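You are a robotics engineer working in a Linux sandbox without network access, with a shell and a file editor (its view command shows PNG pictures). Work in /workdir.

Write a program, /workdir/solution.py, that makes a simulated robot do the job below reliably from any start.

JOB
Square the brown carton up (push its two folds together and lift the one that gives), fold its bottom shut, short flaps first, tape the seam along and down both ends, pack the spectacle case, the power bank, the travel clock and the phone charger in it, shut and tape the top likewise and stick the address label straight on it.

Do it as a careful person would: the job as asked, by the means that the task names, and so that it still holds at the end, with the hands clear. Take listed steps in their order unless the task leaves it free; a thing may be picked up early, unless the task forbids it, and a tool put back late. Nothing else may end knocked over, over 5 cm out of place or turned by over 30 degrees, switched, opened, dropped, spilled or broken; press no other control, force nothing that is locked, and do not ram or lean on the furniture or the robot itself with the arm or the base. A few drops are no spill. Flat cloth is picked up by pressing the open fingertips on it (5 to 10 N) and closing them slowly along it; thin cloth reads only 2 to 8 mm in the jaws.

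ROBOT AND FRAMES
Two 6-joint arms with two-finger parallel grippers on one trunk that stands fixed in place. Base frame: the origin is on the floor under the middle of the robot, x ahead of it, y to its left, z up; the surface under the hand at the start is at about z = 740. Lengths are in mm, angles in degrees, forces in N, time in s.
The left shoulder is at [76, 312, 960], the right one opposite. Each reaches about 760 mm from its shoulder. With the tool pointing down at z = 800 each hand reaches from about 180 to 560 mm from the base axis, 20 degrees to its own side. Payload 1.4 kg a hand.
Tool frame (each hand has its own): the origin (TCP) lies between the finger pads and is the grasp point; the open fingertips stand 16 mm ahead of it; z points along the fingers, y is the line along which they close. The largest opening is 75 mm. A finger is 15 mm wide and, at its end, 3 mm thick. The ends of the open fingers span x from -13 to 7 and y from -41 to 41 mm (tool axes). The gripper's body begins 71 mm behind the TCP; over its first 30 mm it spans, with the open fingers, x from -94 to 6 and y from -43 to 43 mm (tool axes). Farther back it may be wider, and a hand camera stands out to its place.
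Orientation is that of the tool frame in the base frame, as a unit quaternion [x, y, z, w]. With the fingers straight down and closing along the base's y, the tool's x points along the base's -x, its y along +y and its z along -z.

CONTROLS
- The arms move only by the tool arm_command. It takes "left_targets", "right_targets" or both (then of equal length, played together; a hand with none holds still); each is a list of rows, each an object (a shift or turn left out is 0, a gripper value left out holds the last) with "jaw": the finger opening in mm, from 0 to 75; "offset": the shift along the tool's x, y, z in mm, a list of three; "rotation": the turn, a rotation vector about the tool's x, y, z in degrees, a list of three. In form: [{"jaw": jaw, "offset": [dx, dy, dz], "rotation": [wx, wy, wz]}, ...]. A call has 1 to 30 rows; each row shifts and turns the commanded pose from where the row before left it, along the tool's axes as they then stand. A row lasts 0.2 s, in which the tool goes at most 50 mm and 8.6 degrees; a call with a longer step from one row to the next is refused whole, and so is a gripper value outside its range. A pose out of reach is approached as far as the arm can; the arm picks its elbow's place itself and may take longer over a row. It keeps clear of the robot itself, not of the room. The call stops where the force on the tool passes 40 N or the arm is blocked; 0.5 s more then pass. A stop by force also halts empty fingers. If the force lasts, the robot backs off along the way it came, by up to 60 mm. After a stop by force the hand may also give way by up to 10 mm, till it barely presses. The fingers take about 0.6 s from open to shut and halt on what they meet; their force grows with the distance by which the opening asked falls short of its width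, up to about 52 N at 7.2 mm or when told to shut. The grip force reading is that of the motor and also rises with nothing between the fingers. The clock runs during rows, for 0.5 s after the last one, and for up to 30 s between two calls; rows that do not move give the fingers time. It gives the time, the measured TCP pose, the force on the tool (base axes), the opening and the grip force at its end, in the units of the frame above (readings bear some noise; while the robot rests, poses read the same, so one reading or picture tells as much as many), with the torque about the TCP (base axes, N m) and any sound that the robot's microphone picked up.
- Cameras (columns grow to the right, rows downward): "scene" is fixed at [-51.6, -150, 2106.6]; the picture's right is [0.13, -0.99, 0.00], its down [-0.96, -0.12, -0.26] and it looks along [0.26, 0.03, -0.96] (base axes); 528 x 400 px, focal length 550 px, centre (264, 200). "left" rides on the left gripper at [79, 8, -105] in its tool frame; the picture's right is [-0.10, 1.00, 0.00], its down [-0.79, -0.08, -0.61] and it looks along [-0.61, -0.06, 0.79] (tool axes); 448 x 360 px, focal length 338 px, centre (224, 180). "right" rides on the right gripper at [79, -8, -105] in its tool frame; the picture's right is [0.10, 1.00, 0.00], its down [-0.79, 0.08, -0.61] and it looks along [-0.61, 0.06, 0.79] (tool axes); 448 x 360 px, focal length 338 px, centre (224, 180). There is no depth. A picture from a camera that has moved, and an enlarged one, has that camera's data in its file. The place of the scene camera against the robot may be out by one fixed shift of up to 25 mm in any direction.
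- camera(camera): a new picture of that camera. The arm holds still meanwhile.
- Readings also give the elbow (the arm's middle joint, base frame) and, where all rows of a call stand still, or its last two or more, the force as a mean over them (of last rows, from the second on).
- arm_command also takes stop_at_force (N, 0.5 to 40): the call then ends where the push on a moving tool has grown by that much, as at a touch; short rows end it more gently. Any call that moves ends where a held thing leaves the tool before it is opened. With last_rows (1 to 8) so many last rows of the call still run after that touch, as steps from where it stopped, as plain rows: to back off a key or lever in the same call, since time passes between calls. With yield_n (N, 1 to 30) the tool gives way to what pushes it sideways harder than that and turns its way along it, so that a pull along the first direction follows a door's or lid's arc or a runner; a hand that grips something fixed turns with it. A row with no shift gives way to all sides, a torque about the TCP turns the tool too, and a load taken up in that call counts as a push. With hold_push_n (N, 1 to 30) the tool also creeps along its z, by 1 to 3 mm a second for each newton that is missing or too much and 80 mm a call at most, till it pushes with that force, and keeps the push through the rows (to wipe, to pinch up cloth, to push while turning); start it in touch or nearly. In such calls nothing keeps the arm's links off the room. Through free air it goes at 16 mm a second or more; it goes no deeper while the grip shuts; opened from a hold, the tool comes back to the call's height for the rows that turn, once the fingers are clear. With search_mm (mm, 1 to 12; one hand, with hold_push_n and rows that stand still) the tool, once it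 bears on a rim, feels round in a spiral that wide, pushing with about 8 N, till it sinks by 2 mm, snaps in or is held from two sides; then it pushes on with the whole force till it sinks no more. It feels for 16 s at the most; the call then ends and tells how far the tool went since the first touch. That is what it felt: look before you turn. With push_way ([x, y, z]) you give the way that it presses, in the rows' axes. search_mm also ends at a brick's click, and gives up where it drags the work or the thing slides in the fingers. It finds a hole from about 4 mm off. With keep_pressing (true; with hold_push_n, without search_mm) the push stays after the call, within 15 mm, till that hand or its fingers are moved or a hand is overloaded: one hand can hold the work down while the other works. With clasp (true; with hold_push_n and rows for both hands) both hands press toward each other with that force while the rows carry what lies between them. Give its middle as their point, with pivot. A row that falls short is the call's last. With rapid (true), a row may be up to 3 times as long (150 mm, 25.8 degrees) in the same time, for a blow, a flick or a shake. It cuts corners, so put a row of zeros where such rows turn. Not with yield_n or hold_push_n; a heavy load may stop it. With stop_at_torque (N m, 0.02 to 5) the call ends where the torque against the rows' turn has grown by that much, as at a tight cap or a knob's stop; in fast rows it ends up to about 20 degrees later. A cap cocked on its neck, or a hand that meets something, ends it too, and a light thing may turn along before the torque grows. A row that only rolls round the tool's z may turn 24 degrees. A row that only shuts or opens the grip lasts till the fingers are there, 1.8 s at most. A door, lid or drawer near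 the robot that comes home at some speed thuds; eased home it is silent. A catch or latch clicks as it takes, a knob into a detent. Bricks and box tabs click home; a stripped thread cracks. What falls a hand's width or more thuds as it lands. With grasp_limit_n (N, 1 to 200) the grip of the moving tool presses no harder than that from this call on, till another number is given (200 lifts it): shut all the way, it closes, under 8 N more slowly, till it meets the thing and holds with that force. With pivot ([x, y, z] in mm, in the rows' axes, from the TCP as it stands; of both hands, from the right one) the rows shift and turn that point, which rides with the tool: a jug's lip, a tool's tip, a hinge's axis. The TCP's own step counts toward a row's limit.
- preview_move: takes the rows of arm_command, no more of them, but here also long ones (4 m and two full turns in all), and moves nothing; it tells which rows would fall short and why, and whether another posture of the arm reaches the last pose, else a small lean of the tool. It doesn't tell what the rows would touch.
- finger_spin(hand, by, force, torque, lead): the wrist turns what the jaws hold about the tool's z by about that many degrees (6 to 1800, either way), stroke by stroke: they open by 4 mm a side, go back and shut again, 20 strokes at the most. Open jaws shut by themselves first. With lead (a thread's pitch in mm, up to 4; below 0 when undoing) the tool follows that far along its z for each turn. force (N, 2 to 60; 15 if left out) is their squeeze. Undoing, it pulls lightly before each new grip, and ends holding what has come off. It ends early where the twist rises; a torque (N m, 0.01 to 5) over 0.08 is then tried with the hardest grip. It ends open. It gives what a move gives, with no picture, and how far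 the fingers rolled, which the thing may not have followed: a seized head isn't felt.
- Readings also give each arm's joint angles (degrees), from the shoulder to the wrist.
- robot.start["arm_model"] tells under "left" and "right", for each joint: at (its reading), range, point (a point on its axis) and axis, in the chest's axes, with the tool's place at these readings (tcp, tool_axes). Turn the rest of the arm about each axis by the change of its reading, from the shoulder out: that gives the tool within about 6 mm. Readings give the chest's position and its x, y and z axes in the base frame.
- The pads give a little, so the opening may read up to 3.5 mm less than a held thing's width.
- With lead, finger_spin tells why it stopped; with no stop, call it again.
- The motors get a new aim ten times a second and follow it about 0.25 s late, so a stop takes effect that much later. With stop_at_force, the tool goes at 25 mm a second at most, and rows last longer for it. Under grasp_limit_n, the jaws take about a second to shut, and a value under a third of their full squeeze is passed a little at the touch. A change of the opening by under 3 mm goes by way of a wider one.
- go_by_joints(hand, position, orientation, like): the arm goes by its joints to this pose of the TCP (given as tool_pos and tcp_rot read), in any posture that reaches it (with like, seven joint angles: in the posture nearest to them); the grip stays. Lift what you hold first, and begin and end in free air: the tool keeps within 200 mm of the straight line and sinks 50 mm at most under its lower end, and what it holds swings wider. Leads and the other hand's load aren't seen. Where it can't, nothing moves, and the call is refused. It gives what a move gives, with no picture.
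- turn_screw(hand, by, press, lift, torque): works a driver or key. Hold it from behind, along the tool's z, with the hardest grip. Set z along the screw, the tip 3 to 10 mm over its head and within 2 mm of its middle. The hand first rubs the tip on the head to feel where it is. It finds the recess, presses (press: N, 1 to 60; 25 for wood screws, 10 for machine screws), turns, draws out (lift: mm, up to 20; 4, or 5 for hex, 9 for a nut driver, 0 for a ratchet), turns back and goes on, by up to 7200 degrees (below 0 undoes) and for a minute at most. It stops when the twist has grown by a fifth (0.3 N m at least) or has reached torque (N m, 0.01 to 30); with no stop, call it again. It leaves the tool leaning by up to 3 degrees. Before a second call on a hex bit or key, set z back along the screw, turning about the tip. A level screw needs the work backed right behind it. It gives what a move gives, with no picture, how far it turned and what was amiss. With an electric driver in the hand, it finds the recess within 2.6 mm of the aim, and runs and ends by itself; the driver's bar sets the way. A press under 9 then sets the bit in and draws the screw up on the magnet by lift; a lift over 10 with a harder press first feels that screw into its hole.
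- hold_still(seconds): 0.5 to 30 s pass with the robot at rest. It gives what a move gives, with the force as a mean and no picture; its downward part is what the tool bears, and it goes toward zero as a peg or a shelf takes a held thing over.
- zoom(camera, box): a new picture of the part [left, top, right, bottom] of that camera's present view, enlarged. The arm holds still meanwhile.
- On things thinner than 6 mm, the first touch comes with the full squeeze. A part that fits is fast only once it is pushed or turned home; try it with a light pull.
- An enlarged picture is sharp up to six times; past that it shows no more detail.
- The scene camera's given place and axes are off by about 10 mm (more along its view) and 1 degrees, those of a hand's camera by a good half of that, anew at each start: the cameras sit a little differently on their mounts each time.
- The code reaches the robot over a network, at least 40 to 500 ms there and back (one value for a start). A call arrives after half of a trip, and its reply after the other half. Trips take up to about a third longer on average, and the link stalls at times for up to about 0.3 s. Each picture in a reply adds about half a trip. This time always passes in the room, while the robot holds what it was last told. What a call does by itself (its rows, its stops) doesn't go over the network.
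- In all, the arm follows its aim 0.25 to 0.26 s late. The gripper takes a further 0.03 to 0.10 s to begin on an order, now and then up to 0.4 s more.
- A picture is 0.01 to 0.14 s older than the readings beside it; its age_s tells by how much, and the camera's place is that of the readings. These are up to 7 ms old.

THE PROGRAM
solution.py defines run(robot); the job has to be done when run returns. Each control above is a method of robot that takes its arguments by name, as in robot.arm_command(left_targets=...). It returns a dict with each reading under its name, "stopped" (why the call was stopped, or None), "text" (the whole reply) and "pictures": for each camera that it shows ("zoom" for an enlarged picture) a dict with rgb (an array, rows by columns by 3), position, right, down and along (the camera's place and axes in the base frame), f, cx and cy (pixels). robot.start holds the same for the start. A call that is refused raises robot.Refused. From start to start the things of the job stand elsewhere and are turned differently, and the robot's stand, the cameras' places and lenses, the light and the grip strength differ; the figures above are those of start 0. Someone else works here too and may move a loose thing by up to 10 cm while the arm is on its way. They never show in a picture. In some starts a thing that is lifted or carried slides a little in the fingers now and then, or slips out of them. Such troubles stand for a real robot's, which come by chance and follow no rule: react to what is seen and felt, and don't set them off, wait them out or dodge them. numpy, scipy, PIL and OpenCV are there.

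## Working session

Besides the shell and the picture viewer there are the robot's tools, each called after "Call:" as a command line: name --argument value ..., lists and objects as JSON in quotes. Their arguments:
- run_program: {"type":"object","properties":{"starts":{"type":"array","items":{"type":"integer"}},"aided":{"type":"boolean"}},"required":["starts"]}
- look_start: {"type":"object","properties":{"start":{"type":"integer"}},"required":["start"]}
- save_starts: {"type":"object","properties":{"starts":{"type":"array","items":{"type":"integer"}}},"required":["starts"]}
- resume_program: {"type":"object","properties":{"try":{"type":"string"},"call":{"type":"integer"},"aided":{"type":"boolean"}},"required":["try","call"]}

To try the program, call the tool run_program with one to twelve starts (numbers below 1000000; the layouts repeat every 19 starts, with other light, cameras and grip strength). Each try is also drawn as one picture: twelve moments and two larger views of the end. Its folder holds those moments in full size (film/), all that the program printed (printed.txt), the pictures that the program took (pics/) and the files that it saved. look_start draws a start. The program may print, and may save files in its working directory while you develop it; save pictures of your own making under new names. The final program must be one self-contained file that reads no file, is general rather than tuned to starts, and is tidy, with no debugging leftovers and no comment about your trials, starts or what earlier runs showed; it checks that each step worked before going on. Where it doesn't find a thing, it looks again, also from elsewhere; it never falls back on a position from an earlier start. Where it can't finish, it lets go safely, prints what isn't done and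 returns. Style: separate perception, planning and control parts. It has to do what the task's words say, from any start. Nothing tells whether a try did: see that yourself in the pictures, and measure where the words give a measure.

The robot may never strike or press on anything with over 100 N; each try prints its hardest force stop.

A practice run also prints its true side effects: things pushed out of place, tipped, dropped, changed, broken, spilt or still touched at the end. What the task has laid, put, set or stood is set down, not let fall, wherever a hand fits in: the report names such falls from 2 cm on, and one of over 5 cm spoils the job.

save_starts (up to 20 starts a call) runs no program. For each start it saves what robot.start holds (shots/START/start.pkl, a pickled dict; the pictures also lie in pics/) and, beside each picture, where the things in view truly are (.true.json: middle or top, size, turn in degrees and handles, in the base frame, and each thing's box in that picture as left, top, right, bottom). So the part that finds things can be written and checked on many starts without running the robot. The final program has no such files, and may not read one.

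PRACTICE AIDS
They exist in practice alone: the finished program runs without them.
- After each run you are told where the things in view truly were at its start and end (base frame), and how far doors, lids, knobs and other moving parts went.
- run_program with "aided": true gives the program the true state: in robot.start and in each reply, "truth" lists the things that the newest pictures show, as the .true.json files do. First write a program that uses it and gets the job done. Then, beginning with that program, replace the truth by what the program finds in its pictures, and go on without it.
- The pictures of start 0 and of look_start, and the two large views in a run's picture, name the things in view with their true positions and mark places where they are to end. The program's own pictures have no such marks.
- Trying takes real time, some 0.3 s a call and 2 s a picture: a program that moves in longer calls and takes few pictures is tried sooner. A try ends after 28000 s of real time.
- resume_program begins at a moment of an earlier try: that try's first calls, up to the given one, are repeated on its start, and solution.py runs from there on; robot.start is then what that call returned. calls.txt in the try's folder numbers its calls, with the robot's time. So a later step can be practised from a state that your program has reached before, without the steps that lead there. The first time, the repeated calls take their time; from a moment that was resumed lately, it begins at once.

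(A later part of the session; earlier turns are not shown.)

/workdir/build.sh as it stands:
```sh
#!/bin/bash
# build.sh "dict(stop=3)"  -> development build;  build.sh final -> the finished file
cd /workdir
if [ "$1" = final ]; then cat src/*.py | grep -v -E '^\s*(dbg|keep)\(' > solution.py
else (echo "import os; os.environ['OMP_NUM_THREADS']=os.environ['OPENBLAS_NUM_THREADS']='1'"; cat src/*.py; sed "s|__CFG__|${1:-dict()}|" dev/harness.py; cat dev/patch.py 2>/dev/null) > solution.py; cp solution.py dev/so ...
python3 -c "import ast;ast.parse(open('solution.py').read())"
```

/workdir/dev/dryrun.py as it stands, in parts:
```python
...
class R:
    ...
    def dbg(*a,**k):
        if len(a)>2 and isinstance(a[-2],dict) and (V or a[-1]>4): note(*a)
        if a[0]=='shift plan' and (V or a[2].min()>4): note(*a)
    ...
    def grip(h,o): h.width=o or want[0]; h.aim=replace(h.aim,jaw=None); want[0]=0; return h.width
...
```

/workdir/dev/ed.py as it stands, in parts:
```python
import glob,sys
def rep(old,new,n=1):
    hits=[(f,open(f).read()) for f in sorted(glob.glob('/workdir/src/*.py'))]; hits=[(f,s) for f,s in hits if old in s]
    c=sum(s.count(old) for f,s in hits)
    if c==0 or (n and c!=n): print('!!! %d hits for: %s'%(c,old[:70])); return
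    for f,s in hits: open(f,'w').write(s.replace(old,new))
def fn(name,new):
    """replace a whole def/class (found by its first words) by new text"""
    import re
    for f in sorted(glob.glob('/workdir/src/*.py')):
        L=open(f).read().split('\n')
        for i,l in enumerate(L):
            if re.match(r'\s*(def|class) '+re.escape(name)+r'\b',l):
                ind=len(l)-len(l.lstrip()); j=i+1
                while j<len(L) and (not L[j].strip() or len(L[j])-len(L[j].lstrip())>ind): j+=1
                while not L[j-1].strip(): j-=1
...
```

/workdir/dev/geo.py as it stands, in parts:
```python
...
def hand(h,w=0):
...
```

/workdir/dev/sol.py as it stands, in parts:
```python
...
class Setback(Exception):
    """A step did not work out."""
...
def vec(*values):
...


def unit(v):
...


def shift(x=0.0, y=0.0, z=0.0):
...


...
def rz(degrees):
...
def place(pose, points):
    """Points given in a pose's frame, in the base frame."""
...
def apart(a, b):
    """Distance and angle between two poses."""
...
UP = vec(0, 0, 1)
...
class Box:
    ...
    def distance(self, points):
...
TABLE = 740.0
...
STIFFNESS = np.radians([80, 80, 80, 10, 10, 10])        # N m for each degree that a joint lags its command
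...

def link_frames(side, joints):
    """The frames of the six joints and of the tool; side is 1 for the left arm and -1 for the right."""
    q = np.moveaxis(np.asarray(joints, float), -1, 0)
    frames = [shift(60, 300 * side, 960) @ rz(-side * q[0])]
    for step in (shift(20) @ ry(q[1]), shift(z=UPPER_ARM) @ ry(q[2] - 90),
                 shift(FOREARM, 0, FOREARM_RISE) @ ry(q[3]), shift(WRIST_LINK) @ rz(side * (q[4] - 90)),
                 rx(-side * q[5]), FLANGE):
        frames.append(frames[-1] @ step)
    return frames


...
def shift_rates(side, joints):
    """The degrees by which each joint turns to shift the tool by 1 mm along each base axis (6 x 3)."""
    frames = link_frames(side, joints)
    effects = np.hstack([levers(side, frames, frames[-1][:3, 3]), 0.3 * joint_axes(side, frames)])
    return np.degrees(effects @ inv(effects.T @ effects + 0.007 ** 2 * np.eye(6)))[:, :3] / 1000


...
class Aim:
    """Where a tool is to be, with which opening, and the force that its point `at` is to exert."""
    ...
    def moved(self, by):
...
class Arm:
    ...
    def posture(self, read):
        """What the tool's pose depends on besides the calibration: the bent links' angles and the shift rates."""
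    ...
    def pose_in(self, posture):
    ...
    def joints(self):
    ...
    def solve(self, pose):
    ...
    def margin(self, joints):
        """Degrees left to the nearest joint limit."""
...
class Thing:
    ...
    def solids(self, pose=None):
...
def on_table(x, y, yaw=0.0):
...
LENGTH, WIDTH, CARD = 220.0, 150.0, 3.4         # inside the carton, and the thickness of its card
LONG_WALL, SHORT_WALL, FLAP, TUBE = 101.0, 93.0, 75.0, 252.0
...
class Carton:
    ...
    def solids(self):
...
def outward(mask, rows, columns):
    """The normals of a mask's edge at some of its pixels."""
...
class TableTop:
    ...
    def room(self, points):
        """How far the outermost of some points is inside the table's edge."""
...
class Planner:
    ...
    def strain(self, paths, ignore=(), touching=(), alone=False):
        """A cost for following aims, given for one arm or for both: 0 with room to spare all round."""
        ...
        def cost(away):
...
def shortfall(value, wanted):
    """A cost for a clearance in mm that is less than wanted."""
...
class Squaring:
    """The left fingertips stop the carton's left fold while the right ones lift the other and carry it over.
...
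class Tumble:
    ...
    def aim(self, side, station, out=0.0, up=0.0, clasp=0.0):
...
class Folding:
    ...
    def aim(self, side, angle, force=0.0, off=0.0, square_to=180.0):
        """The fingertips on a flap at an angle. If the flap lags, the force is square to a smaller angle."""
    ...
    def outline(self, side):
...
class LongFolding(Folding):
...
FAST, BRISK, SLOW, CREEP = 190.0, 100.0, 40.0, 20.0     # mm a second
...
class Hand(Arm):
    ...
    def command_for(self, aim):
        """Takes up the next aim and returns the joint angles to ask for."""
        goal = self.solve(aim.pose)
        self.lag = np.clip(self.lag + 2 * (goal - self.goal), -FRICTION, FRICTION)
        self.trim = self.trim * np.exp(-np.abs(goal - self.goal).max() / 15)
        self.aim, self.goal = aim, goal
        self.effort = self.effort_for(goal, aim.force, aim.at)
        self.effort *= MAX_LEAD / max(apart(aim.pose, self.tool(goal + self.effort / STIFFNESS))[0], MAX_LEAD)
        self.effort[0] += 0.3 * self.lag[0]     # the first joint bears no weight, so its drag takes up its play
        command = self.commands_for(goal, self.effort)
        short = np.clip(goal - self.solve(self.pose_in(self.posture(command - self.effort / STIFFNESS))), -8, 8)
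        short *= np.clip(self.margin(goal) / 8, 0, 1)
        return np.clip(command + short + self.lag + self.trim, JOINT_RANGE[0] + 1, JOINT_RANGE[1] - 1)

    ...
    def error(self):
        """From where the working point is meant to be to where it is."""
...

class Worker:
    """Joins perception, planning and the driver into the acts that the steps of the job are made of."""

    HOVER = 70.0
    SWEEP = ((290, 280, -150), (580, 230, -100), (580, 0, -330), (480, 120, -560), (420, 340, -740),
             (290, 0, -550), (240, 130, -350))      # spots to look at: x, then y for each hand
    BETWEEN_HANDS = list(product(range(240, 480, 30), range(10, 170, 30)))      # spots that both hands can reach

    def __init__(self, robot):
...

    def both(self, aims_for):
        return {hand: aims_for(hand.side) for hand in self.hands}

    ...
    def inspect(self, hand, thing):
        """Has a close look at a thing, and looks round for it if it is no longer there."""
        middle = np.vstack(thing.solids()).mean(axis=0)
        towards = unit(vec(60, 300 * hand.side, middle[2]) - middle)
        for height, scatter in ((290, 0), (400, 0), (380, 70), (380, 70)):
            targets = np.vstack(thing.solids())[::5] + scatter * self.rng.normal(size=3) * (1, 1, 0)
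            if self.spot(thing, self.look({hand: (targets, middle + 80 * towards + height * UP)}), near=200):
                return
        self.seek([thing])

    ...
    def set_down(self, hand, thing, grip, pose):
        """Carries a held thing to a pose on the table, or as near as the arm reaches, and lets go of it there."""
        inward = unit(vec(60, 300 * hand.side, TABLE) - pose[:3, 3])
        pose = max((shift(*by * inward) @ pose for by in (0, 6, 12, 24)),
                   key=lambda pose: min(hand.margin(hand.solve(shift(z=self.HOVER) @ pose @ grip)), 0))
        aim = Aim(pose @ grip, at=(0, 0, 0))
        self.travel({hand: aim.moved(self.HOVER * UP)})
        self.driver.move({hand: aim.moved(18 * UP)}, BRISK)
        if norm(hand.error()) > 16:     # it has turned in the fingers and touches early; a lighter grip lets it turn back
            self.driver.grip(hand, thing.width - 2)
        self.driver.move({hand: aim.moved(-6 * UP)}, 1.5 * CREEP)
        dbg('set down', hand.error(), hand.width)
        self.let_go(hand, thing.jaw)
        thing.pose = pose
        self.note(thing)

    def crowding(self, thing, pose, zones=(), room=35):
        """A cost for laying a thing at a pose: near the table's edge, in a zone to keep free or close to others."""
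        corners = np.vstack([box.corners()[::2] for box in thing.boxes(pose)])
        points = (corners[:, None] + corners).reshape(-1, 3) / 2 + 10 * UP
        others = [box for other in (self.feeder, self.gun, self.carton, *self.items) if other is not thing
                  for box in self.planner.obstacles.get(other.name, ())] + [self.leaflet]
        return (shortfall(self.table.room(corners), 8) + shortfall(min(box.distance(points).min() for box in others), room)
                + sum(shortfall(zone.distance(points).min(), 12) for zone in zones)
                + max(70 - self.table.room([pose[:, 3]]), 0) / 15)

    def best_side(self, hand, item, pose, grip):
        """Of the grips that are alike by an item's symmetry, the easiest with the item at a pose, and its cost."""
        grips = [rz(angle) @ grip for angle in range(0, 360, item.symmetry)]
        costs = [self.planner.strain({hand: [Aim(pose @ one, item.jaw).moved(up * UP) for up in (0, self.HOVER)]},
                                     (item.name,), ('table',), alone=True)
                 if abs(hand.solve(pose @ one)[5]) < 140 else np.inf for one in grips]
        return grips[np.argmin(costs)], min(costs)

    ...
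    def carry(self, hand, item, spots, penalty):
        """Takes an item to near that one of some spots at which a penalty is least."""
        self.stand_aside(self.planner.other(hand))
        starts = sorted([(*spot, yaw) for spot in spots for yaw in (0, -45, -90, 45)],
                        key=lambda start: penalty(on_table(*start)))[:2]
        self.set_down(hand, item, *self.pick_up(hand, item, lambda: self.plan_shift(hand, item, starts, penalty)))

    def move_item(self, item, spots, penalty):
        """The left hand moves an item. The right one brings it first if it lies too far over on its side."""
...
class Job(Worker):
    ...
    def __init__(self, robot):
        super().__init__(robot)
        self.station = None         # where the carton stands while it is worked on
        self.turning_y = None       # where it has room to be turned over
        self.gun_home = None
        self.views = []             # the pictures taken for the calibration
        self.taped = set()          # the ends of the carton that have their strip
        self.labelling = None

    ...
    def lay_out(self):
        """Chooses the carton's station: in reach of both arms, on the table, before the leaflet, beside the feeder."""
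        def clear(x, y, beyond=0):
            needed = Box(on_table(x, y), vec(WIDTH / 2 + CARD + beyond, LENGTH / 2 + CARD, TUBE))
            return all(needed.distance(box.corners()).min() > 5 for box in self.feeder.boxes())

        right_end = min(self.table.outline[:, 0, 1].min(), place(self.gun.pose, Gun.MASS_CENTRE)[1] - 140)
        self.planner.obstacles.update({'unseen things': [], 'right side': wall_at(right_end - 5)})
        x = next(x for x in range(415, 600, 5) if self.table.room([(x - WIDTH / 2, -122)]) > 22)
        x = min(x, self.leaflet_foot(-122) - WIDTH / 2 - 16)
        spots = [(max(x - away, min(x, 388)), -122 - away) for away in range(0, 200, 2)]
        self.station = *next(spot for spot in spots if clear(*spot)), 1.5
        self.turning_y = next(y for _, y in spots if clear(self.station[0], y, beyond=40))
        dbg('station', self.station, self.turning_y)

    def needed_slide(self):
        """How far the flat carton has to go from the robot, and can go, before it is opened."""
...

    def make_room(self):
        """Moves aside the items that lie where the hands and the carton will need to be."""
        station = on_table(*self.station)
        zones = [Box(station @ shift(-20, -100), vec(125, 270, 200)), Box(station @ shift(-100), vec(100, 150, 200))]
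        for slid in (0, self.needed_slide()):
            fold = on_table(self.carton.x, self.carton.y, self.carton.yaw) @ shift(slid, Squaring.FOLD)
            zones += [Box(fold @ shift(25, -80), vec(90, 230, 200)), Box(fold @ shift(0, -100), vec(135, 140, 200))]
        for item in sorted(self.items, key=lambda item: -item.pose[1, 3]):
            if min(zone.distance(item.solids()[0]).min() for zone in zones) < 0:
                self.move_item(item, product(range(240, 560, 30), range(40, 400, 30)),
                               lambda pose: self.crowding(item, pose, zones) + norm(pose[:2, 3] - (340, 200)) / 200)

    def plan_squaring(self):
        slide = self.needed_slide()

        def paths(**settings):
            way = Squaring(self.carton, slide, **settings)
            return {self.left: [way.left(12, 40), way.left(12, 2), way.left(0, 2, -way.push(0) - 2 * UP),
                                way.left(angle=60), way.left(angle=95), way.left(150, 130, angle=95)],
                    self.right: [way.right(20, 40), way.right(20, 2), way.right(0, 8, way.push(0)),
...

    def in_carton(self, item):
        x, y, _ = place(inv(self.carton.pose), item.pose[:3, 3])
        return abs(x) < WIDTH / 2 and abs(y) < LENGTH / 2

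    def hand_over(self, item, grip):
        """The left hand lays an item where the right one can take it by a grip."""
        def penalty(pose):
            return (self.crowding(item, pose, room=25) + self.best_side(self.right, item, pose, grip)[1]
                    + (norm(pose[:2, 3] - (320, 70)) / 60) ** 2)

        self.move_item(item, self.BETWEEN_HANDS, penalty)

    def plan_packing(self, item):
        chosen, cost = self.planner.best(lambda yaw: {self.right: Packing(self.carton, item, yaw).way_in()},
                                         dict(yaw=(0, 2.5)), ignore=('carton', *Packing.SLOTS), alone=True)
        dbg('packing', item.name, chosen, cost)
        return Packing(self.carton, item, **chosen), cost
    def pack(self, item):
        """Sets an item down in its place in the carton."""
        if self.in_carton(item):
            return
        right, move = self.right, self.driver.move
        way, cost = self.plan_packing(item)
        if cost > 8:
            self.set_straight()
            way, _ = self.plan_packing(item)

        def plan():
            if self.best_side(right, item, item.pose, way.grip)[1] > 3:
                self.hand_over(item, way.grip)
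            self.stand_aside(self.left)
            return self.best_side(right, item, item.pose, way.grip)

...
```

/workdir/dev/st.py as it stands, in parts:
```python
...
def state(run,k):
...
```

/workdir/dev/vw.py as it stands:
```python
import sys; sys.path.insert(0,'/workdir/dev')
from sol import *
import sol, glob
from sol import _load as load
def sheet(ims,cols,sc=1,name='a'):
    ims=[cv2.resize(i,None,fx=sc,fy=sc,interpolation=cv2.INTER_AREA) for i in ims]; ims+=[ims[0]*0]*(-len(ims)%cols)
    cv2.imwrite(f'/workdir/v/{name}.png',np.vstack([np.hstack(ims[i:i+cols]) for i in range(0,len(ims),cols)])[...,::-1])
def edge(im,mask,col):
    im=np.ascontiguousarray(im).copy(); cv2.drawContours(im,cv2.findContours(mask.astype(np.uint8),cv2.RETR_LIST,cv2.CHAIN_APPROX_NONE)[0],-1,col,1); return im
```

View /workdir/v/a.png

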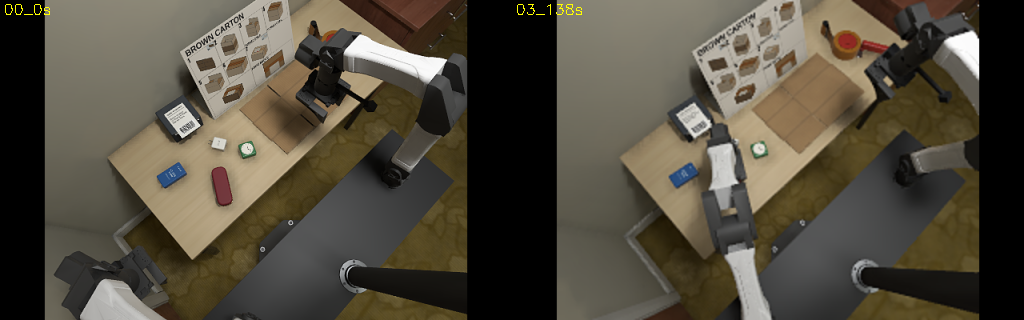

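```bash
cd /workdir && python3 - <<'EOF'
import sys; sys.path.insert(0,'dev')
from ed import *
rep("""    return np.degrees(effects @ inv(effects.T @ effects + 0.007 ** 2 * np.eye(6)))[:, :3] / 1000
""","""    damping = np.interp(joints[2], (24, 45), (0.02, 0.007))     # a nearly straight arm gets no longer
    return np.degrees(effects @ inv(effects.T @ effects + damping ** 2 * np.eye(6)))[:, :3] / 1000
""")
rep("""        short = np.clip(goal - self.solve(self.pose_in(self.posture(command - self.effort / STIFFNESS))), -8, 8)
        short *= np.clip(self.margin(goal) / 8, 0, 1)
""","""        short = goal - self.solve(self.pose_in(self.posture(command - self.effort / STIFFNESS)))
        short *= np.clip(self.margin(goal), 0, 8) / max(np.abs(short).max(), 8)
""")
rep("""def link_frames(side, joints):""","""def outward(side, point):
    \"\"\"The level direction from the upright axis of an arm to a point.\"\"\"
    return unit(vec(point[0] - 60, point[1] - 300 * side, 0))


def link_frames(side, joints):""")
rep("""        towards = unit(vec(60, 300 * hand.side, middle[2]) - middle)
""","""        towards = -outward(hand.side, middle)
""")
rep("""        inward = unit(vec(60, 300 * hand.side, TABLE) - pose[:3, 3])
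        pose = max((shift(*by * inward) @ pose for by in (0, 6, 12, 24)),
""","""        pose = max((shift(*by * outward(hand.side, pose[:, 3])) @ pose for by in (0, -6, -12, -24)),
""")
rep("""        dbg('set down', hand.error(), hand.width)
""","""        dbg('set down', hand.error(), hand.width)
        if hand.error()[2] > 22 and thing in self.items and apart(pose, thing.pose)[0] > 30:
            self.driver.move({hand: aim.moved(self.HOVER * UP)}, BRISK)
            self.lost += [other for other in self.unpacked() if other is not thing]
            raise Setback(f'something lies where the {thing.name} is to go')
""")
rep("""    def best_side(self, hand, item, pose, grip):
        \"\"\"Of the grips that are alike by an item's symmetry, the easiest with the item at a pose, and its cost.\"\"\"
        grips = [rz(angle) @ grip for angle in range(0, 360, item.symmetry)]
        costs = [self.planner.strain({hand: [Aim(pose @ one, item.jaw).moved(up * UP) for up in (0, self.HOVER)]},
""","""    def best_side(self, hand, item, pose, grip, spare_reach=0):
        \"\"\"Of the grips that are alike by an item's symmetry, the easiest with the item at a pose, and its cost.\"\"\"
        grips = [rz(angle) @ grip for angle in range(0, 360, item.symmetry)]
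        farthest = self.HOVER * UP + spare_reach * outward(hand.side, pose[:, 3])
        costs = [self.planner.strain({hand: [Aim(pose @ one, item.jaw).moved(by) for by in (0 * UP, farthest)]},
""")
rep("""    def in_carton(self, item):
        x, y, _ = place(inv(self.carton.pose), item.pose[:3, 3])
        return abs(x) < WIDTH / 2 and abs(y) < LENGTH / 2

""","")
rep("""    def both(self, aims_for):""","""    def unpacked(self):
        return [item for item in self.items
                if (np.abs(place(inv(self.carton.pose), item.pose[:3, 3])) > (WIDTH / 2, LENGTH / 2, LONG_WALL)).any()]

    def both(self, aims_for):""")
rep("""        if self.in_carton(item):
            return
        right, move = self.right, self.driver.move
""","""        if item not in self.unpacked():
            return
        right, move, bearable = self.right, self.driver.move, count(3, 6)
""")
rep("""way.grip)[1] > 3:""","""way.grip)[1] > next(bearable):""")
fn('hand_over','''    def hand_over(self, item, grip):
        """The left hand lays an item where the right one can take it by a grip. It clears a place if it has to."""
        def penalty(pose):
            return (self.crowding(item, pose, room=25) + self.best_side(self.right, item, pose, grip, spare_reach=10)[1]
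                    + (norm(pose[:2, 3] - (320, 70)) / 60) ** 2)

        for other in self.unpacked():
            if (other is not item and self.handing_place.distance(other.solids()[0]).min() < 0
                    and penalty(on_table(*best_starts(self.BETWEEN_HANDS, penalty)[0])) > 15):
                self.put_aside(other)
        self.move_item(item, self.BETWEEN_HANDS, penalty)
''')
rep("""        starts = sorted([(*spot, yaw) for spot in spots for yaw in (0, -45, -90, 45)],
                        key=lambda start: penalty(on_table(*start)))[:2]
""","""        starts = best_starts(spots, penalty)
""")
rep("""class Worker:""","""def best_starts(spots, penalty):
    \"\"\"The two places (x, y, yaw) at some spots for which a penalty is least.\"\"\"
    return sorted([(*spot, yaw) for spot in spots for yaw in (0, -45, -90, 45)],
                  key=lambda start: penalty(on_table(*start)))[:2]


class Worker:""")
fn('make_room','''    def make_room(self):
        """Moves aside the items that lie where the hands and the carton will need to be."""
        zones = self.round_the_station()
        for slid in (0, self.needed_slide()):
            fold = on_table(self.carton.x, self.carton.y, self.carton.yaw) @ shift(slid, Squaring.FOLD)
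            zones += [Box(fold @ shift(25, -80), vec(90, 230, 200)), Box(fold @ shift(0, -100), vec(135, 140, 200))]
        for item in sorted(self.items, key=lambda item: -item.pose[1, 3]):
            if min(zone.distance(item.solids()[0]).min() for zone in zones) < 0:
                self.put_aside(item, zones)

    def round_the_station(self):
        station = on_table(*self.station)
        return [Box(station @ shift(-20, -100), vec(125, 270, 200)), Box(station @ shift(-100), vec(100, 150, 200))]

    def put_aside(self, item, zones):
        self.move_item(item, product(range(240, 560, 30), range(40, 400, 30)),
                       lambda pose: (self.crowding(item, pose, [*zones, self.handing_place])
                                     + norm(pose[:2, 3] - (340, 200)) / 200))
''')
rep("self.put_aside(other)","self.put_aside(other, self.round_the_station())")
rep("""        dbg('station', self.station, self.turning_y)
""","""        x = next(x for x in range(310, 600, 5) if self.table.room([(x, 75)]) > 55)
        self.handing_place = Box(on_table(x, 75), vec(70, 55, 200))
        dbg('station', self.station, self.turning_y, x)
""")
rep("""        self.gun_home = None
""","""        self.handing_place = None   # where the left hand lays things down for the right one
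        self.gun_home = None
""")
rep("""        return (shortfall(self.table.room(corners), 8) + shortfall(min(box.distance(points).min() for box in others), room)
                + sum(shortfall(zone.distance(points).min(), 12) for zone in zones)
                + max(70 - self.table.room([pose[:, 3]]), 0) / 15)
""","""        inside = self.table.room([pose[:, 3]])
        return (shortfall(min(box.distance(points).min() for box in others), room)
                + sum(shortfall(zone.distance(points).min(), 12) for zone in zones)
                + shortfall(self.table.room(corners), -12) + shortfall(inside, 38) + max(70 - inside, 0) / 15)
""")
EOF
grep -n "^from\|^import" src/*.py; grep -n "count" src/*.py | grep -v "^src/70" | head -30; cat dev/dryrun.py | head -80
```

```text
src/10_geometry.py:6:import re
src/10_geometry.py:7:from contextlib import suppress
src/10_geometry.py:8:from dataclasses import dataclass, field, replace
src/10_geometry.py:9:from itertools import combinations, product
src/10_geometry.py:11:import cv2
src/10_geometry.py:12:import numpy as np
src/10_geometry.py:13:from numpy.linalg import inv, norm
src/10_geometry.py:14:from scipy.optimize import minimize
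src/10_geometry.py:15:from scipy.sparse.csgraph import dijkstra
src/10_geometry.py:16:from scipy.spatial.distance import cdist
src/10_geometry.py:17:from scipy.spatial.transform import Rotation
src/45_finding.py:52:    count, labels = cv2.connectedComponents(mask.astype(np.uint8))
src/45_finding.py:53:    return mask & (np.bincount(labels[seeds], minlength=count) > 12)[labels]
src/50_planning.py:47:        count = np.r_[free(line), False].argmin()
src/50_planning.py:48:        if count < min(len(line), 3):
src/50_planning.py:50:        ways.append(way + [target if count == len(line) else line[int(0.7 * count) - 1]])
src/50_planning.py:188:    def varied_look_postures(self, arm, target, count):
src/50_planning.py:193:        for _ in range(count):
src/50_planning.py:226:        def scattered(count, spread):
src/50_planning.py:227:            shares = np.clip(self.rng.uniform(-0.3, 1.3, (count, 1)), 0, 1)
src/50_planning.py:228:            scatter = spread * self.rng.random((count, 1)) * self.rng.normal(size=(count, 6))
src/50_planning.py:231:        for search, count, spread, wanted in self.SEARCHES:
src/50_planning.py:232:            way = search(ends, scattered(count, spread), lambda joints: free(joints, wanted))
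src/60_control.py:106:            for count in range(1, 100):
src/60_control.py:107:                ways = {hand: np.linspace(commands[hand], ends[hand], count + 1) for hand in tracks}
src/60_control.py:113:            for number in range(count):
src/60_control.py:158:            count = int(length / (speed * ROW_TIME)) + 1
src/60_control.py:160:                tracks[hand] += [a.towards(b, (number + 1) / count) for number in range(count)]
src/60_control.py:172:            count = int(length / (speed * ROW_TIME)) + 1
src/60_control.py:175:                                 for pose in hand.tool(np.linspace(starts[hand], goal, count + 1)[1:])]
# dryrun.py [-v] layouts : kinematic run with perfect perception
import sys; sys.path.insert(0,'/workdir/dev')
from vw import *
V='-v' in sys.argv
def truth(st):
    T={}
    for f in glob.glob(f'/workdir/shots/{st}/pics/*.true.json')+glob.glob(f'/workdir/shots/{st}/*.true.json'):
        d=json.load(open(f))
        for t in (d if isinstance(d,list) else d['things']): T[t['name']]=t
    return T
class R:
    Refused=KeyError
def dry(st):
    T=truth(st); r=R(); r.start=pickle.load(open(f'/workdir/shots/{st}/start.pkl','rb')); job=Job(r); d=job.driver; P=job.planner; out=[]; cur=['']
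    def note(*a): out.append(f'{cur[0]}:'+' '.join(map(sol._f,a)))
    def dbg(*a,**k):
        if len(a)>2 and isinstance(a[-2],dict) and (V or a[-1]>4): note(*a)
        if a[0]=='shift plan' and (V or a[2].min()>4): note(*a)
    sol.dbg=dbg; sol.keep=lambda *a:0
    worst={}
    def play(tracks,rest=0):
        for aims in zip(*tracks.values()):
            for h,a in zip(tracks,aims):
                h.command=h.command_for(a); h.read=h.goal-sag(h.side,h.goal,h.effort)
                if a.jaw is not None: h.width=h.jaw=a.jaw
            for h in tracks:
                o=P.other(h); q=h.goal+h.effort/STIFFNESS
                for k,v in (('lim',min(h.margin(q),h.margin(h.goal))),('arm',min(P.arm_gap(h,q,None,o.goal+o.effort/STIFFNESS),P.arm_gap(h,h.goal))),('body',P.room_gap(h,q,None,set(P.obstacles)-{'robot'}))):
                    if v<0: worst[cur[0],h.name[0],k]=min(worst.get((cur[0],h.name[0],k),0),v)
    d.play=play; d.get_in_step=lambda h:0; d.wait=lambda s:0; d.views=lambda h,**k:[None]; d.settle=lambda *a,**k:0
    def grip(h,o): h.width=o or want[0]; h.aim=replace(h.aim,jaw=None); want[0]=0; return h.width
    d.grip=grip; want=[0]
    def spot(th,*a,**k): want[0]=(th.width-1.5)*(th is not job.feeder); job.note(th); return True
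    job.spot=spot
    def roll(aims,*a,**k): d.move({job.right:aims}); d.sounds[:]=['snap']
    job.roll=roll
    sol.find_carton=lambda e,*a,**k:(e,1); sol.taped_share=sol.seen_share=lambda *a:1; sol.find_thing=lambda t,*a,**k:(t.pose,1)
    if 'patch_dry' in globals(): patch_dry(job)
    c=T['brown carton inside']; yaw=c['yaw']+90; F=on_table(*c['top'][:2],yaw)@shift(45,0); job.note(Carton(*place(F,(0,-75,0))[:2],yaw))
    for th in job.items+[job.feeder]:
        t=T.get(th.name) or dict(centre=(230,330),yaw=0); th.pose=on_table(*t['centre'][:2],t['yaw']+90); job.note(th)
    t=T.get('red tape gun'); job.gun.pose=(on_table(*t['centre'][:2],t['yaw']) if t else F@shift(38,-398)@rz(5))@shift(141.5,-51); job.note(job.gun); job.gun_home=job.gun.pose
    l=T['carton leaflet']['centre'] if 'carton leaflet' in T else (F[0,3]+230,F[1,3]-65); job.leaflet=Box(facing((l[0]-18,l[1],883),(-cos(21),0,sin(21)),(0,0,1)),vec(168,235,2))
    job.table=TableTop.__new__(TableTop); job.table.outline=np.array([[(x,y)] for x,y in ((l[0]-400,l[1]-540),(l[0],l[1]-540),(l[0],l[1]+580),(l[0]-400,l[1]+580))],np.float32)
    P.obstacles['leaflet']=[job.leaflet]; P.obstacles['unseen back']=[Box(shift(job.leaflet.pose[0,3]+210,0,1000),vec(100,1500,900))]
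    P.table=job.table; job.lay_out(); t0=time.process_time()
    for k,(name,step) in list(enumerate(job.steps()))[2:int(os.environ.get('STOP',99))]:
        if str(k) in os.environ.get('SKIP','').split(','):
            if k in (8,18): job.note(replace(job.carton,flaps=(90,)*4))
            continue
        cur[0]=k
        try: step(); os.environ.get('REC') and job.recover()
        except Setback as e:
            note('FAIL',e,[f.name for f in traceback.extract_tb(e.__traceback__)][1:],traceback.extract_tb(e.__traceback__)[1].lineno); break
    print(f'== {st} flat {F[0,3]:.0f},{F[1,3]:.0f}/{yaw:.0f} st {job.station[0]:.0f},{job.station[1]:.0f} feeder {job.feeder.pose[0,3]:.0f},{job.feeder.pose[1,3]:.0f}/{heading(job.feeder.pose):.0f} cpu {time.process_time()-t0:.0f}',' '.join(f'{a}{b}-{c}{v:.0f}' for (a,b,c),v in worst.items()))
    for o in out: print('   ',o[:230])
    sys.stdout.flush()
if os.path.exists('/workdir/dev/drypatch.py'): exec(open('/workdir/dev/drypatch.py').read())
for st in [a for a in sys.argv[1:] if a[0]!='-']: dry(int(st))
```

```bash
cd /workdir && grep -n "^class Folding" -A108 src/55_movements.py; dev/seg 110 112 232 262 230 | sed -E 's/  +/ /g; s/\[ /[/g'
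```

```text
122:class Folding:
123-    """Each hand's shut fingers fold one of two opposite flaps in, so that their pushes cancel."""
124-
125-    REACH = 52.0        # from the crease to the fingertips
126-    FLAPS, RESTING = {}, 0.0
127-    STAGES = ()         # angles, each with the force to push with
128-    HARDER = {}         # the extra forces to try at a stage where the flaps catch on the edges of those under them
129-    SHARE = {1: 1.0, -1: 0.4}       # each hand's part of these; the softer right arm would shoot off its flap
130-
131-    def __init__(self, carton, **settings):
132-        self.carton, self.settings = carton, settings
133-
134-    def stance(self, side, angle):
135-        """The fingertips' shift and the tool's attitude, in the carton's axes."""
136-        raise NotImplementedError
137-
138-    def aim(self, side, angle, force=0.0, off=0.0, square_to=180.0):
139-        """The fingertips on a flap at an angle. If the flap lags, the force is square to a smaller angle."""
140-        flap, pushed = (inv(self.carton.pose) @ self.carton.flap(self.FLAPS[side], at) for at in (angle, min(angle, square_to)))
141-        aside, attitude = self.stance(side, angle)
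142-        resting = self.carton.flaps[self.FLAPS[side]]
143-        if resting > 12 and angle > 0:
144-            force *= np.interp(angle, (resting, 1.5 * resting), (0, 1))
145-        return tip_aim(self.carton.pose, place(flap, (4 + off, 0, self.REACH)) + aside, attitude, 0, along(pushed, -force))
146-
147-    def is_set(self, side):
148-        return self.carton.flaps[self.FLAPS[side]] > self.RESTING - 12
149-
150-    def turns(self):
151-        """The sides that go through the stages together."""
152-        return [list(self.FLAPS)]
153-
154-    def half_done(self):
155-        """The states, as far as they can be told apart by sight, in which a flap has stayed up."""
156-        return []
157-
158-    def reached(self, side, tip):
159-        """The angle to which fingertips at some place have folded their flap."""
160-        out, _, up = place(inv(self.carton.flap(self.FLAPS[side], 0)), tip)
161-        return wrap(atan2(4 - out, up) - 90) + 90
162-
163-    def approach(self, side):
164-        return self.aim(side, self.STAGES[0][0], off=10).moved(35 * UP)
165-
166-    def outline(self, side):
167-        return [self.approach(side)] + [self.aim(side, *stage) for stage in self.STAGES]
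168-
169-    def leave(self, side):
170-        back = [self.aim(side, angle) for angle, _ in self.STAGES[-2::-1] if angle > self.RESTING - 45]
171-        return back + [back[-1].moved(35 * UP)]
172-
173-    def folded_to(self, angle, sides=(1, -1)):
174-        return replace(self.carton, flaps=tuple(angle if which in map(self.FLAPS.get, sides) else before
175-                                                for which, before in enumerate(self.carton.flaps)))
176-
177-    def penalty(self):
178-        """A cost for coming close to the carton with more than the fingers' ends."""
179-        gaps = {side: [] for side in self.FLAPS}
180-        for angle, _ in self.STAGES[::-3]:
181-            boxes = self.folded_to(angle).flap_boxes()
182-            for side in self.FLAPS:
183-                spheres = hand_spheres(side, 0)[6:]
184-                centres = place(self.aim(side, angle).pose, spheres[:, :3])
185-                gaps[side] += [(box.distance(centres) - spheres[:, 3]).min() for box in boxes]
186-        return sum(shortfall(min(own), 6) for own in gaps.values())
187-
188-
189-class ShortFolding(Folding):
190-    FLAPS, RESTING = {1: LEFT, -1: RIGHT}, 88.0
191-    REACH = 56.0
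192-    STAGES = ((-25, 0), (0, 0), (14, 2.5), (32, 4), (52, 4.3), (75, 4.3), (100, 4), (120, 4), (138, 4), (154, 4))
193-    HARDER, SHARE = {32: (0, 1, 2)}, {1: 1.0, -1: 1.0}
194-    SETTINGS = dict(x=(-25, 12), left_lean=(-5, 8), right_lean=(-5, 8), left_tilt=(10, 5), right_tilt=(8, 5))
195-
196-    def stance(self, side, angle):
197-        hand = 'left' if side > 0 else 'right'
198-        tilt = np.interp(angle, (0, 100, 154), (35, 26, self.settings[hand + '_tilt']))
199-        return (self.settings['x'], 0, 0), rx(-side * tilt) @ ry(self.settings[hand + '_lean']) @ DOWN
200-
201-    def aim(self, side, angle, force=0.0, off=0.0, square_to=180.0):
202-        """If only the other flap is still up, a hand braces its wall against the other hand's push."""
203-        if self.is_set(side) and not self.is_set(-side):
204-            return super().aim(side, 0, force * max(cos(angle), 0), off + 20 * (angle < 0)).moved(-(self.REACH + 14) * UP)
205-        return super().aim(side, angle, force, off, square_to)
206-
207-
208-class LongFolding(Folding):
209-    FLAPS, RESTING = {1: NEAR, -1: FAR}, 52.0
210-    STAGES = ((-18, 0), (0, 0), (12, 4), (26, 7), (36, 8), (50, 8), (68, 7.6), (84, 7.5), (91, 8.5))
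211-    HARDER = {36: (0, 1.3, 2.6, 4, 5.5, 7), 50: (0, 2, 4), 68: (0, 2, 4)}
212-    SETTINGS = dict(y=(0, 15), left_tilt=(42, 8), left_lean=(-18, 4), first_tilt=(48, 10), last_tilt=(42, 8),
213-                    first_lean=(17, 4), last_lean=(12, 8))
214-
215-    def stance(self, side, angle):
216-        """The hands lean away from their flaps, so that the fingertips touch first."""
217-        chosen = self.settings
218-        tilt, lean = chosen['left_tilt'], chosen['left_lean']
219-        if side < 0:
220-            tilt = np.interp(angle, (12, 84), (chosen['first_tilt'], chosen['last_tilt']))
221-            lean = np.interp(angle, (0, 20), (chosen['first_lean'], chosen['last_lean']))
222-        lean *= np.interp(angle, (-18, 0), (0.2 + 0.2 * side, 1))
223-        return (7 * (side < 0 and angle <= 0), chosen['y'], 0), ry(lean) @ rx(-side * tilt) @ rz(-90 * side) @ DOWN
224-
225-    def turns(self):
226-        """A flap that is set already goes first, and its hand holds the carton for the other."""
227-        if self.is_set(1) == self.is_set(-1):
228-            return super().turns()
229-        return [[side] for side in sorted(self.FLAPS, key=self.is_set, reverse=True)]
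230-
232 hol c335,-135,866 y-89 t90 lbf:94 rbf:95 
# 232 DONE 6 clock 528.6 real 745.9 cpu 113.0
# 232 STEP 7 folding the long bottom flaps
# 232 fold {y=7.2 left_tilt=44.1 left_lean=-19.0 first_tilt=55.0 last_tilt=43.1 first_lean=14.2 last_lean=14.6} 2.5 r4*J4=88 pen0.0
233 arm l[315,53,1116] w0 r[287,-313,1137] w0 c335,-135,866 y-89 t90 lbf:94 rbf:95 
234 arm l[298,-121,1009] w0 r[526,-126,1016] w0 c335,-135,866 y-89 t90 lbf:94 rbf:95 
235 arm l[311,-117,978] w0 r[513,-126,983] w0 c335,-135,866 y-89 t90 lbf:94 rbf:95 
# 235 (-18, 0) [-17.4 -26.3] [1. 2.4 -1. ] [0.2 1. -1.5] c335,-135,866 y-89 t90 lbf:94 rbf:95
236 arm l[320,-119,981] w0 r[518,-128,980] w0 c335,-135,866 y-89 t90 lbf:94 rbf:95 
# 236 (0, 0) [-0.8 -26.6] [-0.7 1. -0.7] [16.3 2.2 -5.3] c335,-135,866 y-89 t90 lbf:94 rbf:95
237 arm l[336,-115,981] w0 r[486,-127,980] w0 bbf:9 bw:88 c335,-133,866 y-93 t88 fbf:10 lbf:94 lw:92 rbf:95 rw:92 
# 237 (12, 4) [11.1 6.4] [-0.9 3.3 -0.7] [5.4 -0. -2.5] bbf:9 bw:88 c335,-133,866 y-93 t88 fbf:10 lbf:94 lw:92 rbf:95 rw:92
238 arm l[347,-115,978] w0 r[481,-132,974] w0 bbf:14 c332,-133,866 y-93 t90 fbf:23 ftf:5 lbf:94 rbf:95 
# 238 (26, 7) [24.3 12. ] [-1.8 2.5 -1.2] [13.9 -4.7 -4.3] bbf:14 c332,-133,866 y-93 t90 fbf:23 ftf:5 lbf:94 rbf:95
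239 arm l[361,-114,971] w0 r[477,-131,974] w0 bbf:14 c329,-133,866 y-93 t90 fbf:43 ftf:7 lbf:94 rbf:95 
# 239 (36, 8) [40.3 16.3] [3.6 3.2 -3.1] [18.8 -4.3 -1.4] bbf:14 c329,-133,866 y-93 t90 fbf:43 ftf:7 lbf:94 rbf:95
240 arm l[364,-112,960] w0 r[466,-128,974] w0 bbf:15 c318,-131,865 y-95 t90 fbf:62 ftf:10 lbf:94 rbf:95 
# 240 (36, 9.3) [50.1 29.1] [3.3 4. -11. ] [10.4 -2.5 0.5] bbf:15 c318,-131,865 y-95 t90 fbf:62 ftf:10 lbf:94 rbf:95
241 arm l[370,-106,952] w0 r[462,-130,967] w0 bbf:10 c309,-123,866 y-97 t90 fbf:76 ftf:6 lbf:94 rbf:94 
# 241 (36, 10.6) [62.2 36.7] [6.2 10.2 -17.3] [8.8 -3.6 -2.3] bbf:10 c309,-123,866 y-97 t90 fbf:76 ftf:6 lbf:94 rbf:94
242 arm l[383,-95,938] w0 r[430,-133,949] w0 bw:92 c272,-106,866 y-101 t90 fbf:47 ftf:6? lbf:94 lw:88 rbf:94 rw:88 
# 242 (50, 8) [81.5 70.3] [17.6 22.7 -27.7] [-21.2 -8.4 -14.1] bw:92 c272,-106,866 y-101 t90 fbf:47 ftf:6? lbf:94 lw:88 rbf:94 rw:88
243 arm l[383,-95,925] w0 r[426,-136,928] w0 c266,-103,866 y-102 t90 fbf:58 ftf:6? lbf:94 rbf:94 
# 243 (68, 7.6) [92.9 88.1] [8.4 22.7 -26.2] [-17.3 -11.9 -20.9] c266,-103,866 y-102 t90 fbf:58 ftf:6? lbf:94 rbf:94
244 arm l[376,-96,906] w0 r[436,-135,914] w0 c257,-104,866 y-100 t90 fbf:72 ftf:6? lbf:101 rbf:94 
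# 244 (84, 7.5) [112.8 102.8] [-2.5 21.2 -31.7] [-4.5 -12. -23. ] c257,-104,866 y-100 t90 fbf:72 ftf:6? lbf:101 rbf:94
245 arm l[371,-96,898] w0 r[440,-138,905] w0 c253,-103,866 y-100 t90 fbf:78 ftf:6? lbf:105 rbf:94 
# 245 (91, 8.5) [120.9 112.9] [-7.4 21.4 -32.4] [-0.5 -13.9 -27. ] c253,-103,866 y-100 t90 fbf:78 ftf:6? lbf:105 rbf:94
246 hol c253,-103,866 y-100 t90 fbf:79 ftf:6? lbf:106 rbf:94 
247 arm l[333,-119,1015] w0 r[507,-128,1015] w0 bw:88 c267,-116,866 y-103 t90 fbf:45 lbf:94 lw:92 rbf:94 rw:92 
# 247 left [] bw:88 c267,-116,866 y-103 t90 fbf:45 lbf:94 lw:92 rbf:94 rw:92
248 arm l[273,39,1104] w75 r[295,-292,1159] w75 bw:88 c267,-116,866 y-103 t90 fbf:45 lbf:94 lw:92 rbf:94 rw:92 
249 arm l[273,39,1103] w75 r[295,-292,1159] w75 bw:88 c267,-116,866 y-103 t90 fbf:45 lbf:94 lw:92 rbf:94 rw:92 
# 251 carton 0.91 337,-127/-13.4 c92.0 f[43 -1 88 88] err [-5.1 4.4 0. ] | bw:88 c267,-116,866 y-103 t90 fbf:45 lbf:94 lw:92 rbf:94 rw:92
# 251 SETBACK a flap did not go down | <lambda>:2754 fold:2474
252 arm l[275,42,1105] w75 r[293,-290,1160] w75 bw:88 c267,-116,866 y-103 t90 fbf:45 lbf:94 lw:92 rbf:94 rw:92 
253 arm l[230,94,1113] w75 r[251,-219,1129] w75 bw:88 c267,-116,866 y-103 t90 fbf:45 lbf:94 lw:92 rbf:94 rw:92 
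254 arm l[230,94,1113] w75 r[251,-218,1129] w75 bw:88 c267,-116,866 y-103 t90 fbf:45 lbf:94 lw:92 rbf:94 rw:92 
# 256 carton 0.89 337,-127/-13.4 c91.3 f[43 -1 88 88] err [-5.3 4.9 0. ] | bw:88 c267,-116,866 y-103 t90 fbf:45 lbf:94 lw:92 rbf:94 rw:92
# 256 tumble {middle=-20.0 skew=0.0 short_by=0.0 x=0.0 z=0.0 turning_x=0.0 yaw=0.0} 0.0 pen0.0
257 arm r[285,-299,903] w62 bw:88 c267,-116,866 y-103 t90 fbf:45 lbf:94 lw:92? rbf:94 rw:92 
258 arm r[280,-300,896] w62 bw:88 c267,-116,866 y-103 t90 fbf:45 lbf:94 lw:92? rbf:94 rw:92 
259 arm l[380,43,908] w62 bw:88 c267,-116,866 y-103 t90 fbf:45 lbf:94 lw:92 rbf:94 rw:92 
260 arm l[366,-2,901] w62 r[296,-254,897] w62 c271,-109,895 y-103 t90 fbf:45 lbf:94 rbf:94 
# 260 span 235.7 [0.7 4.4 -3. ] [3. -1.2 0.2] c271,-109,895 y-103 t90 fbf:45 lbf:94 rbf:94
261 arm l[398,-9,889] w62 r[395,-263,878] w62 c333,-137,881 y-88 t90 fbf:45 lbf:94 rbf:94 
# 261 turned 234.5 [-1.9 2.5 -2.2] [-0.1 -1.1 -4.1] c333,-137,881 y-88 t90 fbf:45 lbf:94 rbf:94
262 arm l[399,-9,874] w62 r[396,-263,866] w62 c334,-137,868 y-89 t90 fbf:45 lbf:94 rbf:94 
# 262 down 234.6 [-0.2 2.5 -1.5] [0.3 -1.3 -1.2] c334,-137,868 y-89 t90 fbf:45 lbf:94 rbf:94
```

```bash
cd /workdir && python3 - <<'EOF'
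import sys; sys.path.insert(0,'dev')
from ed import *
rep("right, move, bearable = self.right, self.driver.move, count(3, 6)","right, move, bearable = self.right, self.driver.move, iter((3, 9, 15, 21))")
EOF
./build.sh "dict()" ; dev/py <<'EOF'
S=sol
job=state('110_start112',7)
way=S.LongFolding(job.carton,y=7.2,left_tilt=44.1,left_lean=-19.0,first_tilt=55.0,last_tilt=43.1,first_lean=14.2,last_lean=14.6)
h=job.right; print(job.carton,h.base[:3,3],h.offsets)
for a in way.outline(-1):
    c=h.command_for(a); r=c-h.effort/S.STIFFNESS-h.lag
    print(h.goal,c,S.place(h.pose_in(h.posture(r)),a.at)-S.place(a.pose,a.at),S.link_frames(-1,r)[-1][:3,3])
EOF
dev/seg 110 112 262 330 230 | grep '^#' | sed -E 's/  +/ /g; s/\[ /[/g; s/ [lr]bf:9[0-9]//g' | head -48
```

```text
Carton(x=np.float64(404.2541580853097), y=np.float64(-133.36095189317047), yaw=np.float64(0.8251776203912308), corner=np.float64(90.18781858659118), flaps=(np.float64(3.4488874022972595), np.float64(-5.007933919471235), np.float64(88.0), np.float64(88.0)), lying=False, other_end_shut=False) [21.3 -7.5  4.2] [ 0.2  0.   0.3  5.3 -0.7  4. ]
[  7.8  37.2  58.1  74.8  35.6 -77.9] [  8.2  38.1  55.   70.1  35.8 -81.6] [-0.3 -0.  -0.2] [ 522.3 -126.9 1017.4]
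[  8.   33.9  70.7  65.3  35.6 -77.6] [  8.4  32.7  69.5  60.1  35.9 -81.3] [-0.1 -0.  -0.1] [ 512.9 -126.9  984.7]
[  7.7  44.8  52.4  87.1  33.9 -78. ] [  7.   45.9  49.1  83.3  34.  -82.4] [-1.6 -0.1 -0.7] [ 500.3 -129.6  982.3]
[  8.   39.3  61.8  82.9  33.8 -77.5] [  8.8  38.7  60.9  83.1  34.5 -80.1] [-0.2 -0.  -0.1] [ 479.8 -127.3  981.1]
[  8.9  36.5  66.2  81.1  36.  -76.6] [ 10.2  36.3  66.4  83.9  38.8 -78.7] [-0.1 -0.  -0.1] [ 467.1 -126.8  977.3]
[  9.7  34.6  69.4  79.5  37.6 -75.9] [ 10.9  34.8  70.2  82.2  41.4 -78.1] [-0.1 -0.  -0.1] [ 459.1 -126.5  972.9]
[ 10.7  32.5  73.5  77.1  39.7 -75. ] [ 11.8  33.1  74.5  77.9  44.6 -77.6] [-0.1 -0.  -0. ] [ 450.  -126.5  964.6]
[ 12.   31.   77.8  74.1  42.5 -73.8] [ 12.8  31.7  78.7  71.7  47.9 -77.2] [-0. -0. -0.] [ 441.9 -125.5  951.6]
[ 13.2  30.7  80.3  71.6  45.  -73. ] [ 13.7  31.5  81.   66.2  50.6 -76.9] [-0. -0. -0.] [ 439.4 -124.4  938.2]
[ 13.2  30.8  81.8  70.2  45.  -72.9] [ 13.6  31.8  82.5  63.3  51.4 -77.2] [-0. -0. -0.] [ 439.2 -124.6  931.7]
# 262 down 234.6 [-0.2 2.5 -1.5] [0.3 -1.3 -1.2] c334,-137,868 y-89 t90 fbf:45
# 269 carton 0.95 402,-134/1.7 c90.9 f[43 -1 88 88] err [-7.3 -0.3 0. ] | c333,-137,866 y-89 t90 fbf:45
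# 269 fold {y=8.2 left_tilt=44.5 left_lean=-18.9 first_tilt=55.2 last_tilt=42.4 first_lean=13.8 last_lean=14.2} 3.0 r4*J4=89 pen0.0
# 272 (-18, 0) [-17.4] [1.8 2. -3.7] [4.1 -0.1 -0.4] c333,-137,866 y-89 t90 fbf:45
# 273 (0, 0) [0.6] [0.5 0.8 0.6] [4.4 -0.8 -0.4] c333,-137,866 y-89 t90 fbf:45
# 274 (12, 4) [14.5] [2.1 2.5 -1.3] [4.4 -0.8 -0.4] c333,-137,866 y-89 t90 fbf:45
# 275 (26, 7) [29.1] [2.3 1.5 -2.7] [4.4 -0.8 -0.4] c333,-137,866 y-89 t90 fbf:45
# 276 (36, 8) [38.5] [2.4 1.8 -1.9] [4.4 -0.8 -0.4] c333,-137,866 y-89 t90 fbf:45
# 277 (50, 8) [59.5] [6. 8.1 -8.4] [4.4 -0.8 -0.4] c353,-132,866 y-91 t90 fbf:46
# 278 (68, 7.6) [73.] [6.2 6.5 -5.7] [4.4 -0.8 -0.4] c355,-132,866 y-91 t90 fbf:70
# 279 (84, 7.5) [81.2] [3.2 6.1 -0.4] [4.4 -0.8 -0.4] c355,-132,866 y-91 t90 fbf:85
# 280 (91, 8.5) [83.4] [3.9 -0.1 3.8] [4.4 -0.8 -0.4] c354,-132,866 y-91 t90 fbf:90
# 281 (-18, 0) [-28.2] [4.6 -0. 4.1] [7. 1.6 7.7] bbf:3 c352,-132,866 y-91 t90 fbf:90
# 282 (0, 0) [-22.] [4.6 -0. 4.1] [13.7 1.8 -0.8] c347,-132,866 y-91 t90 fbf:91 ftf:5
# 283 (12, 4) [14.7] [3.8 0.1 2.6] [-3.7 1.8 3.6] bbf:6 c324,-132,862 y-91 t87 fbf:91 ftf:17
# 284 (26, 7) [27.4] [3.4 -3.6 5. ] [-6. 2.2 7.6] bbf:11 c318,-132,861 y-91 t84 fbf:91 ftf:16
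# 285 (36, 8) [31.2] [3.3 -4.5 5.6] [1.5 2.2 4.7] bbf:11 c316,-132,861 y-91 t83 fbf:91 ftf:16
# 286 (36, 9.3) [33.4] [3. -5.1 5.9] [3.8 2.2 3.6] bbf:11 c315,-132,861 y-91 t83 fbf:91 ftf:15
# 287 (50, 8) [36.3] [3. -5.1 5.9] [14. 1.2 0.6] bbf:8 c315,-132,861 y-91 t83 fbf:91 ftf:15
# 288 (50, 10) [37.5] [2.8 -5.4 6.9] [16.6 1.2 4.4] bbf:8 c314,-132,861 y-91 t82 fbf:91 ftf:15
# 289 (50, 12) [39.5] [2.8 -5.4 6.9] [19.2 1. 6.9] bbf:9 c314,-132,861 y-91 t82 fbf:91 ftf:15
# 290 (68, 7.6) [40.9] [3.9 -4.6 6.8] [22.9 -0.2 8.9] bbf:10 c315,-132,861 y-91 t83 fbf:91 ftf:15
# 291 (68, 9.6) [40.8] [3.8 -4.6 5.9] [25.1 0.6 13.9] bbf:10 c315,-132,861 y-91 t83 fbf:91 ftf:15
# 292 (68, 11.6) [57.] [-0.5 -2.8 2.4] [20.8 0. 8.9] bbf:11 c302,-127,862 y-92 t87 fbf:89 ftf:17
# 293 (84, 7.5) [78.9] [-13.7 15.6 -33. ] [-17. -5.6 4.8] bw:93 c257,-113,865 y-95 t89 fbf:90 ftf:17? lbf:100 lw:87 rw:87
# 294 (91, 8.5) [79.4] [-13.8 15.7 -33.9] [-12.9 -7.2 9.9] bw:93 c257,-113,865 y-95 t89 fbf:90 ftf:17? lbf:100 lw:87 rw:87
# 296 left [-1] bw:92 c263,-114,866 y-95 t90 fbf:53 ftf:5 lw:88 rw:88
# 300 carton 0.92 334,-123/-5.5 c88.6 f[49 -1 88 88] err [-4.8 -0.1 0. ] | bw:92 c263,-114,866 y-95 t90 fbf:53 ftf:5? lw:88 rw:88
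# 300 SETBACK a flap did not go down | <lambda>:2754 fold:2474
# 305 carton 0.92 335,-124/-4.8 c87.9 f[49 -1 88 88] err [-3.9 -0.8 0. ] | bw:92 c263,-114,866 y-95 t90 fbf:53 ftf:5 lw:88 rw:88
# 305 tumble {middle=-20.0 skew=0.0 short_by=0.0 x=0.0 z=0.0 turning_x=0.0 yaw=0.0} 0.0 pen0.0
# 309 span 236.2 [-1.8 4.8 -2.5] [2.5 -1. -0.1] c264,-117,895 y-94 t90 fbf:53 ftf:4
# 310 turned 234.5 [-0.6 2.2 -1.3] [-1.6 -1.6 -4.5] bw:88 c330,-138,882 y-90 t90 fbf:53 ftf:4 lw:92 rw:92
# 311 down 234.7 [-0.6 2.1 -0.9] [0.6 -1.7 -1.6] bw:88 c331,-138,868 y-89 t90 fbf:53 ftf:4 lw:92 rw:92
# 318 carton 0.96 404,-132/0.4 c91.3 f[49 -1 88 88] err [-4.1 2.7 0. ] | c331,-137,866 y-90 t90 fbf:53 ftf:4?
# 318 fold {y=5.7 left_tilt=44.2 left_lean=-19.5 first_tilt=54.3 last_tilt=44.5 first_lean=14.5 last_lean=15.1} 2.1 pen0.0
# 321 (-18, 0) [-17.2] [1.2 2.3 -0.7] [4.3 -0.6 0.5] c331,-137,866 y-90 t90 fbf:53 ftf:4
# 322 (0, 0) [-0.2] [-0.2 1.7 0.3] [4.3 -0.6 0.5] c331,-137,866 y-90 t90 fbf:53 ftf:4
# 323 (12, 4) [13.9] [1.6 2.7 -1.1] [4.3 -0.6 0.5] c331,-137,866 y-90 t90 fbf:53 ftf:4
# 324 (26, 7) [27.6] [1. 3.1 -2.1] [4.3 -0.6 0.5] c331,-137,866 y-90 t90 fbf:53 ftf:4
# 325 (36, 8) [38.] [2.7 2. -0.8] [4.3 -0.6 0.5] c331,-137,866 y-90 t90 fbf:53 ftf:4
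# 326 (50, 8) [51.] [1.9 3. -1.6] [4.6 -1.4 0.5] c331,-137,866 y-90 t90 fbf:54 ftf:4
# 327 (68, 7.6) [75.1] [2.2 7.8 -9.1] [4.9 -1.3 1. ] c332,-130,866 y-89 t90 fbf:82 ftf:4
# 328 (84, 7.5) [83.6] [2.3 6.5 -3. ] [4.9 -1.3 1. ] c332,-130,866 y-89 t90 fbf:90 ftf:4
# 329 (91, 8.5) [83.8] [2.8 0.6 3.3] [5. -1.3 0.2] c332,-130,866 y-89 t90 fbf:90 ftf:4
# 330 (-18, 0) [-26.2] [4.3 1.7 3.3] [-0.4 -1.7 -2.7] c332,-130,866 y-89 t90 fbf:90 ftf:4
```

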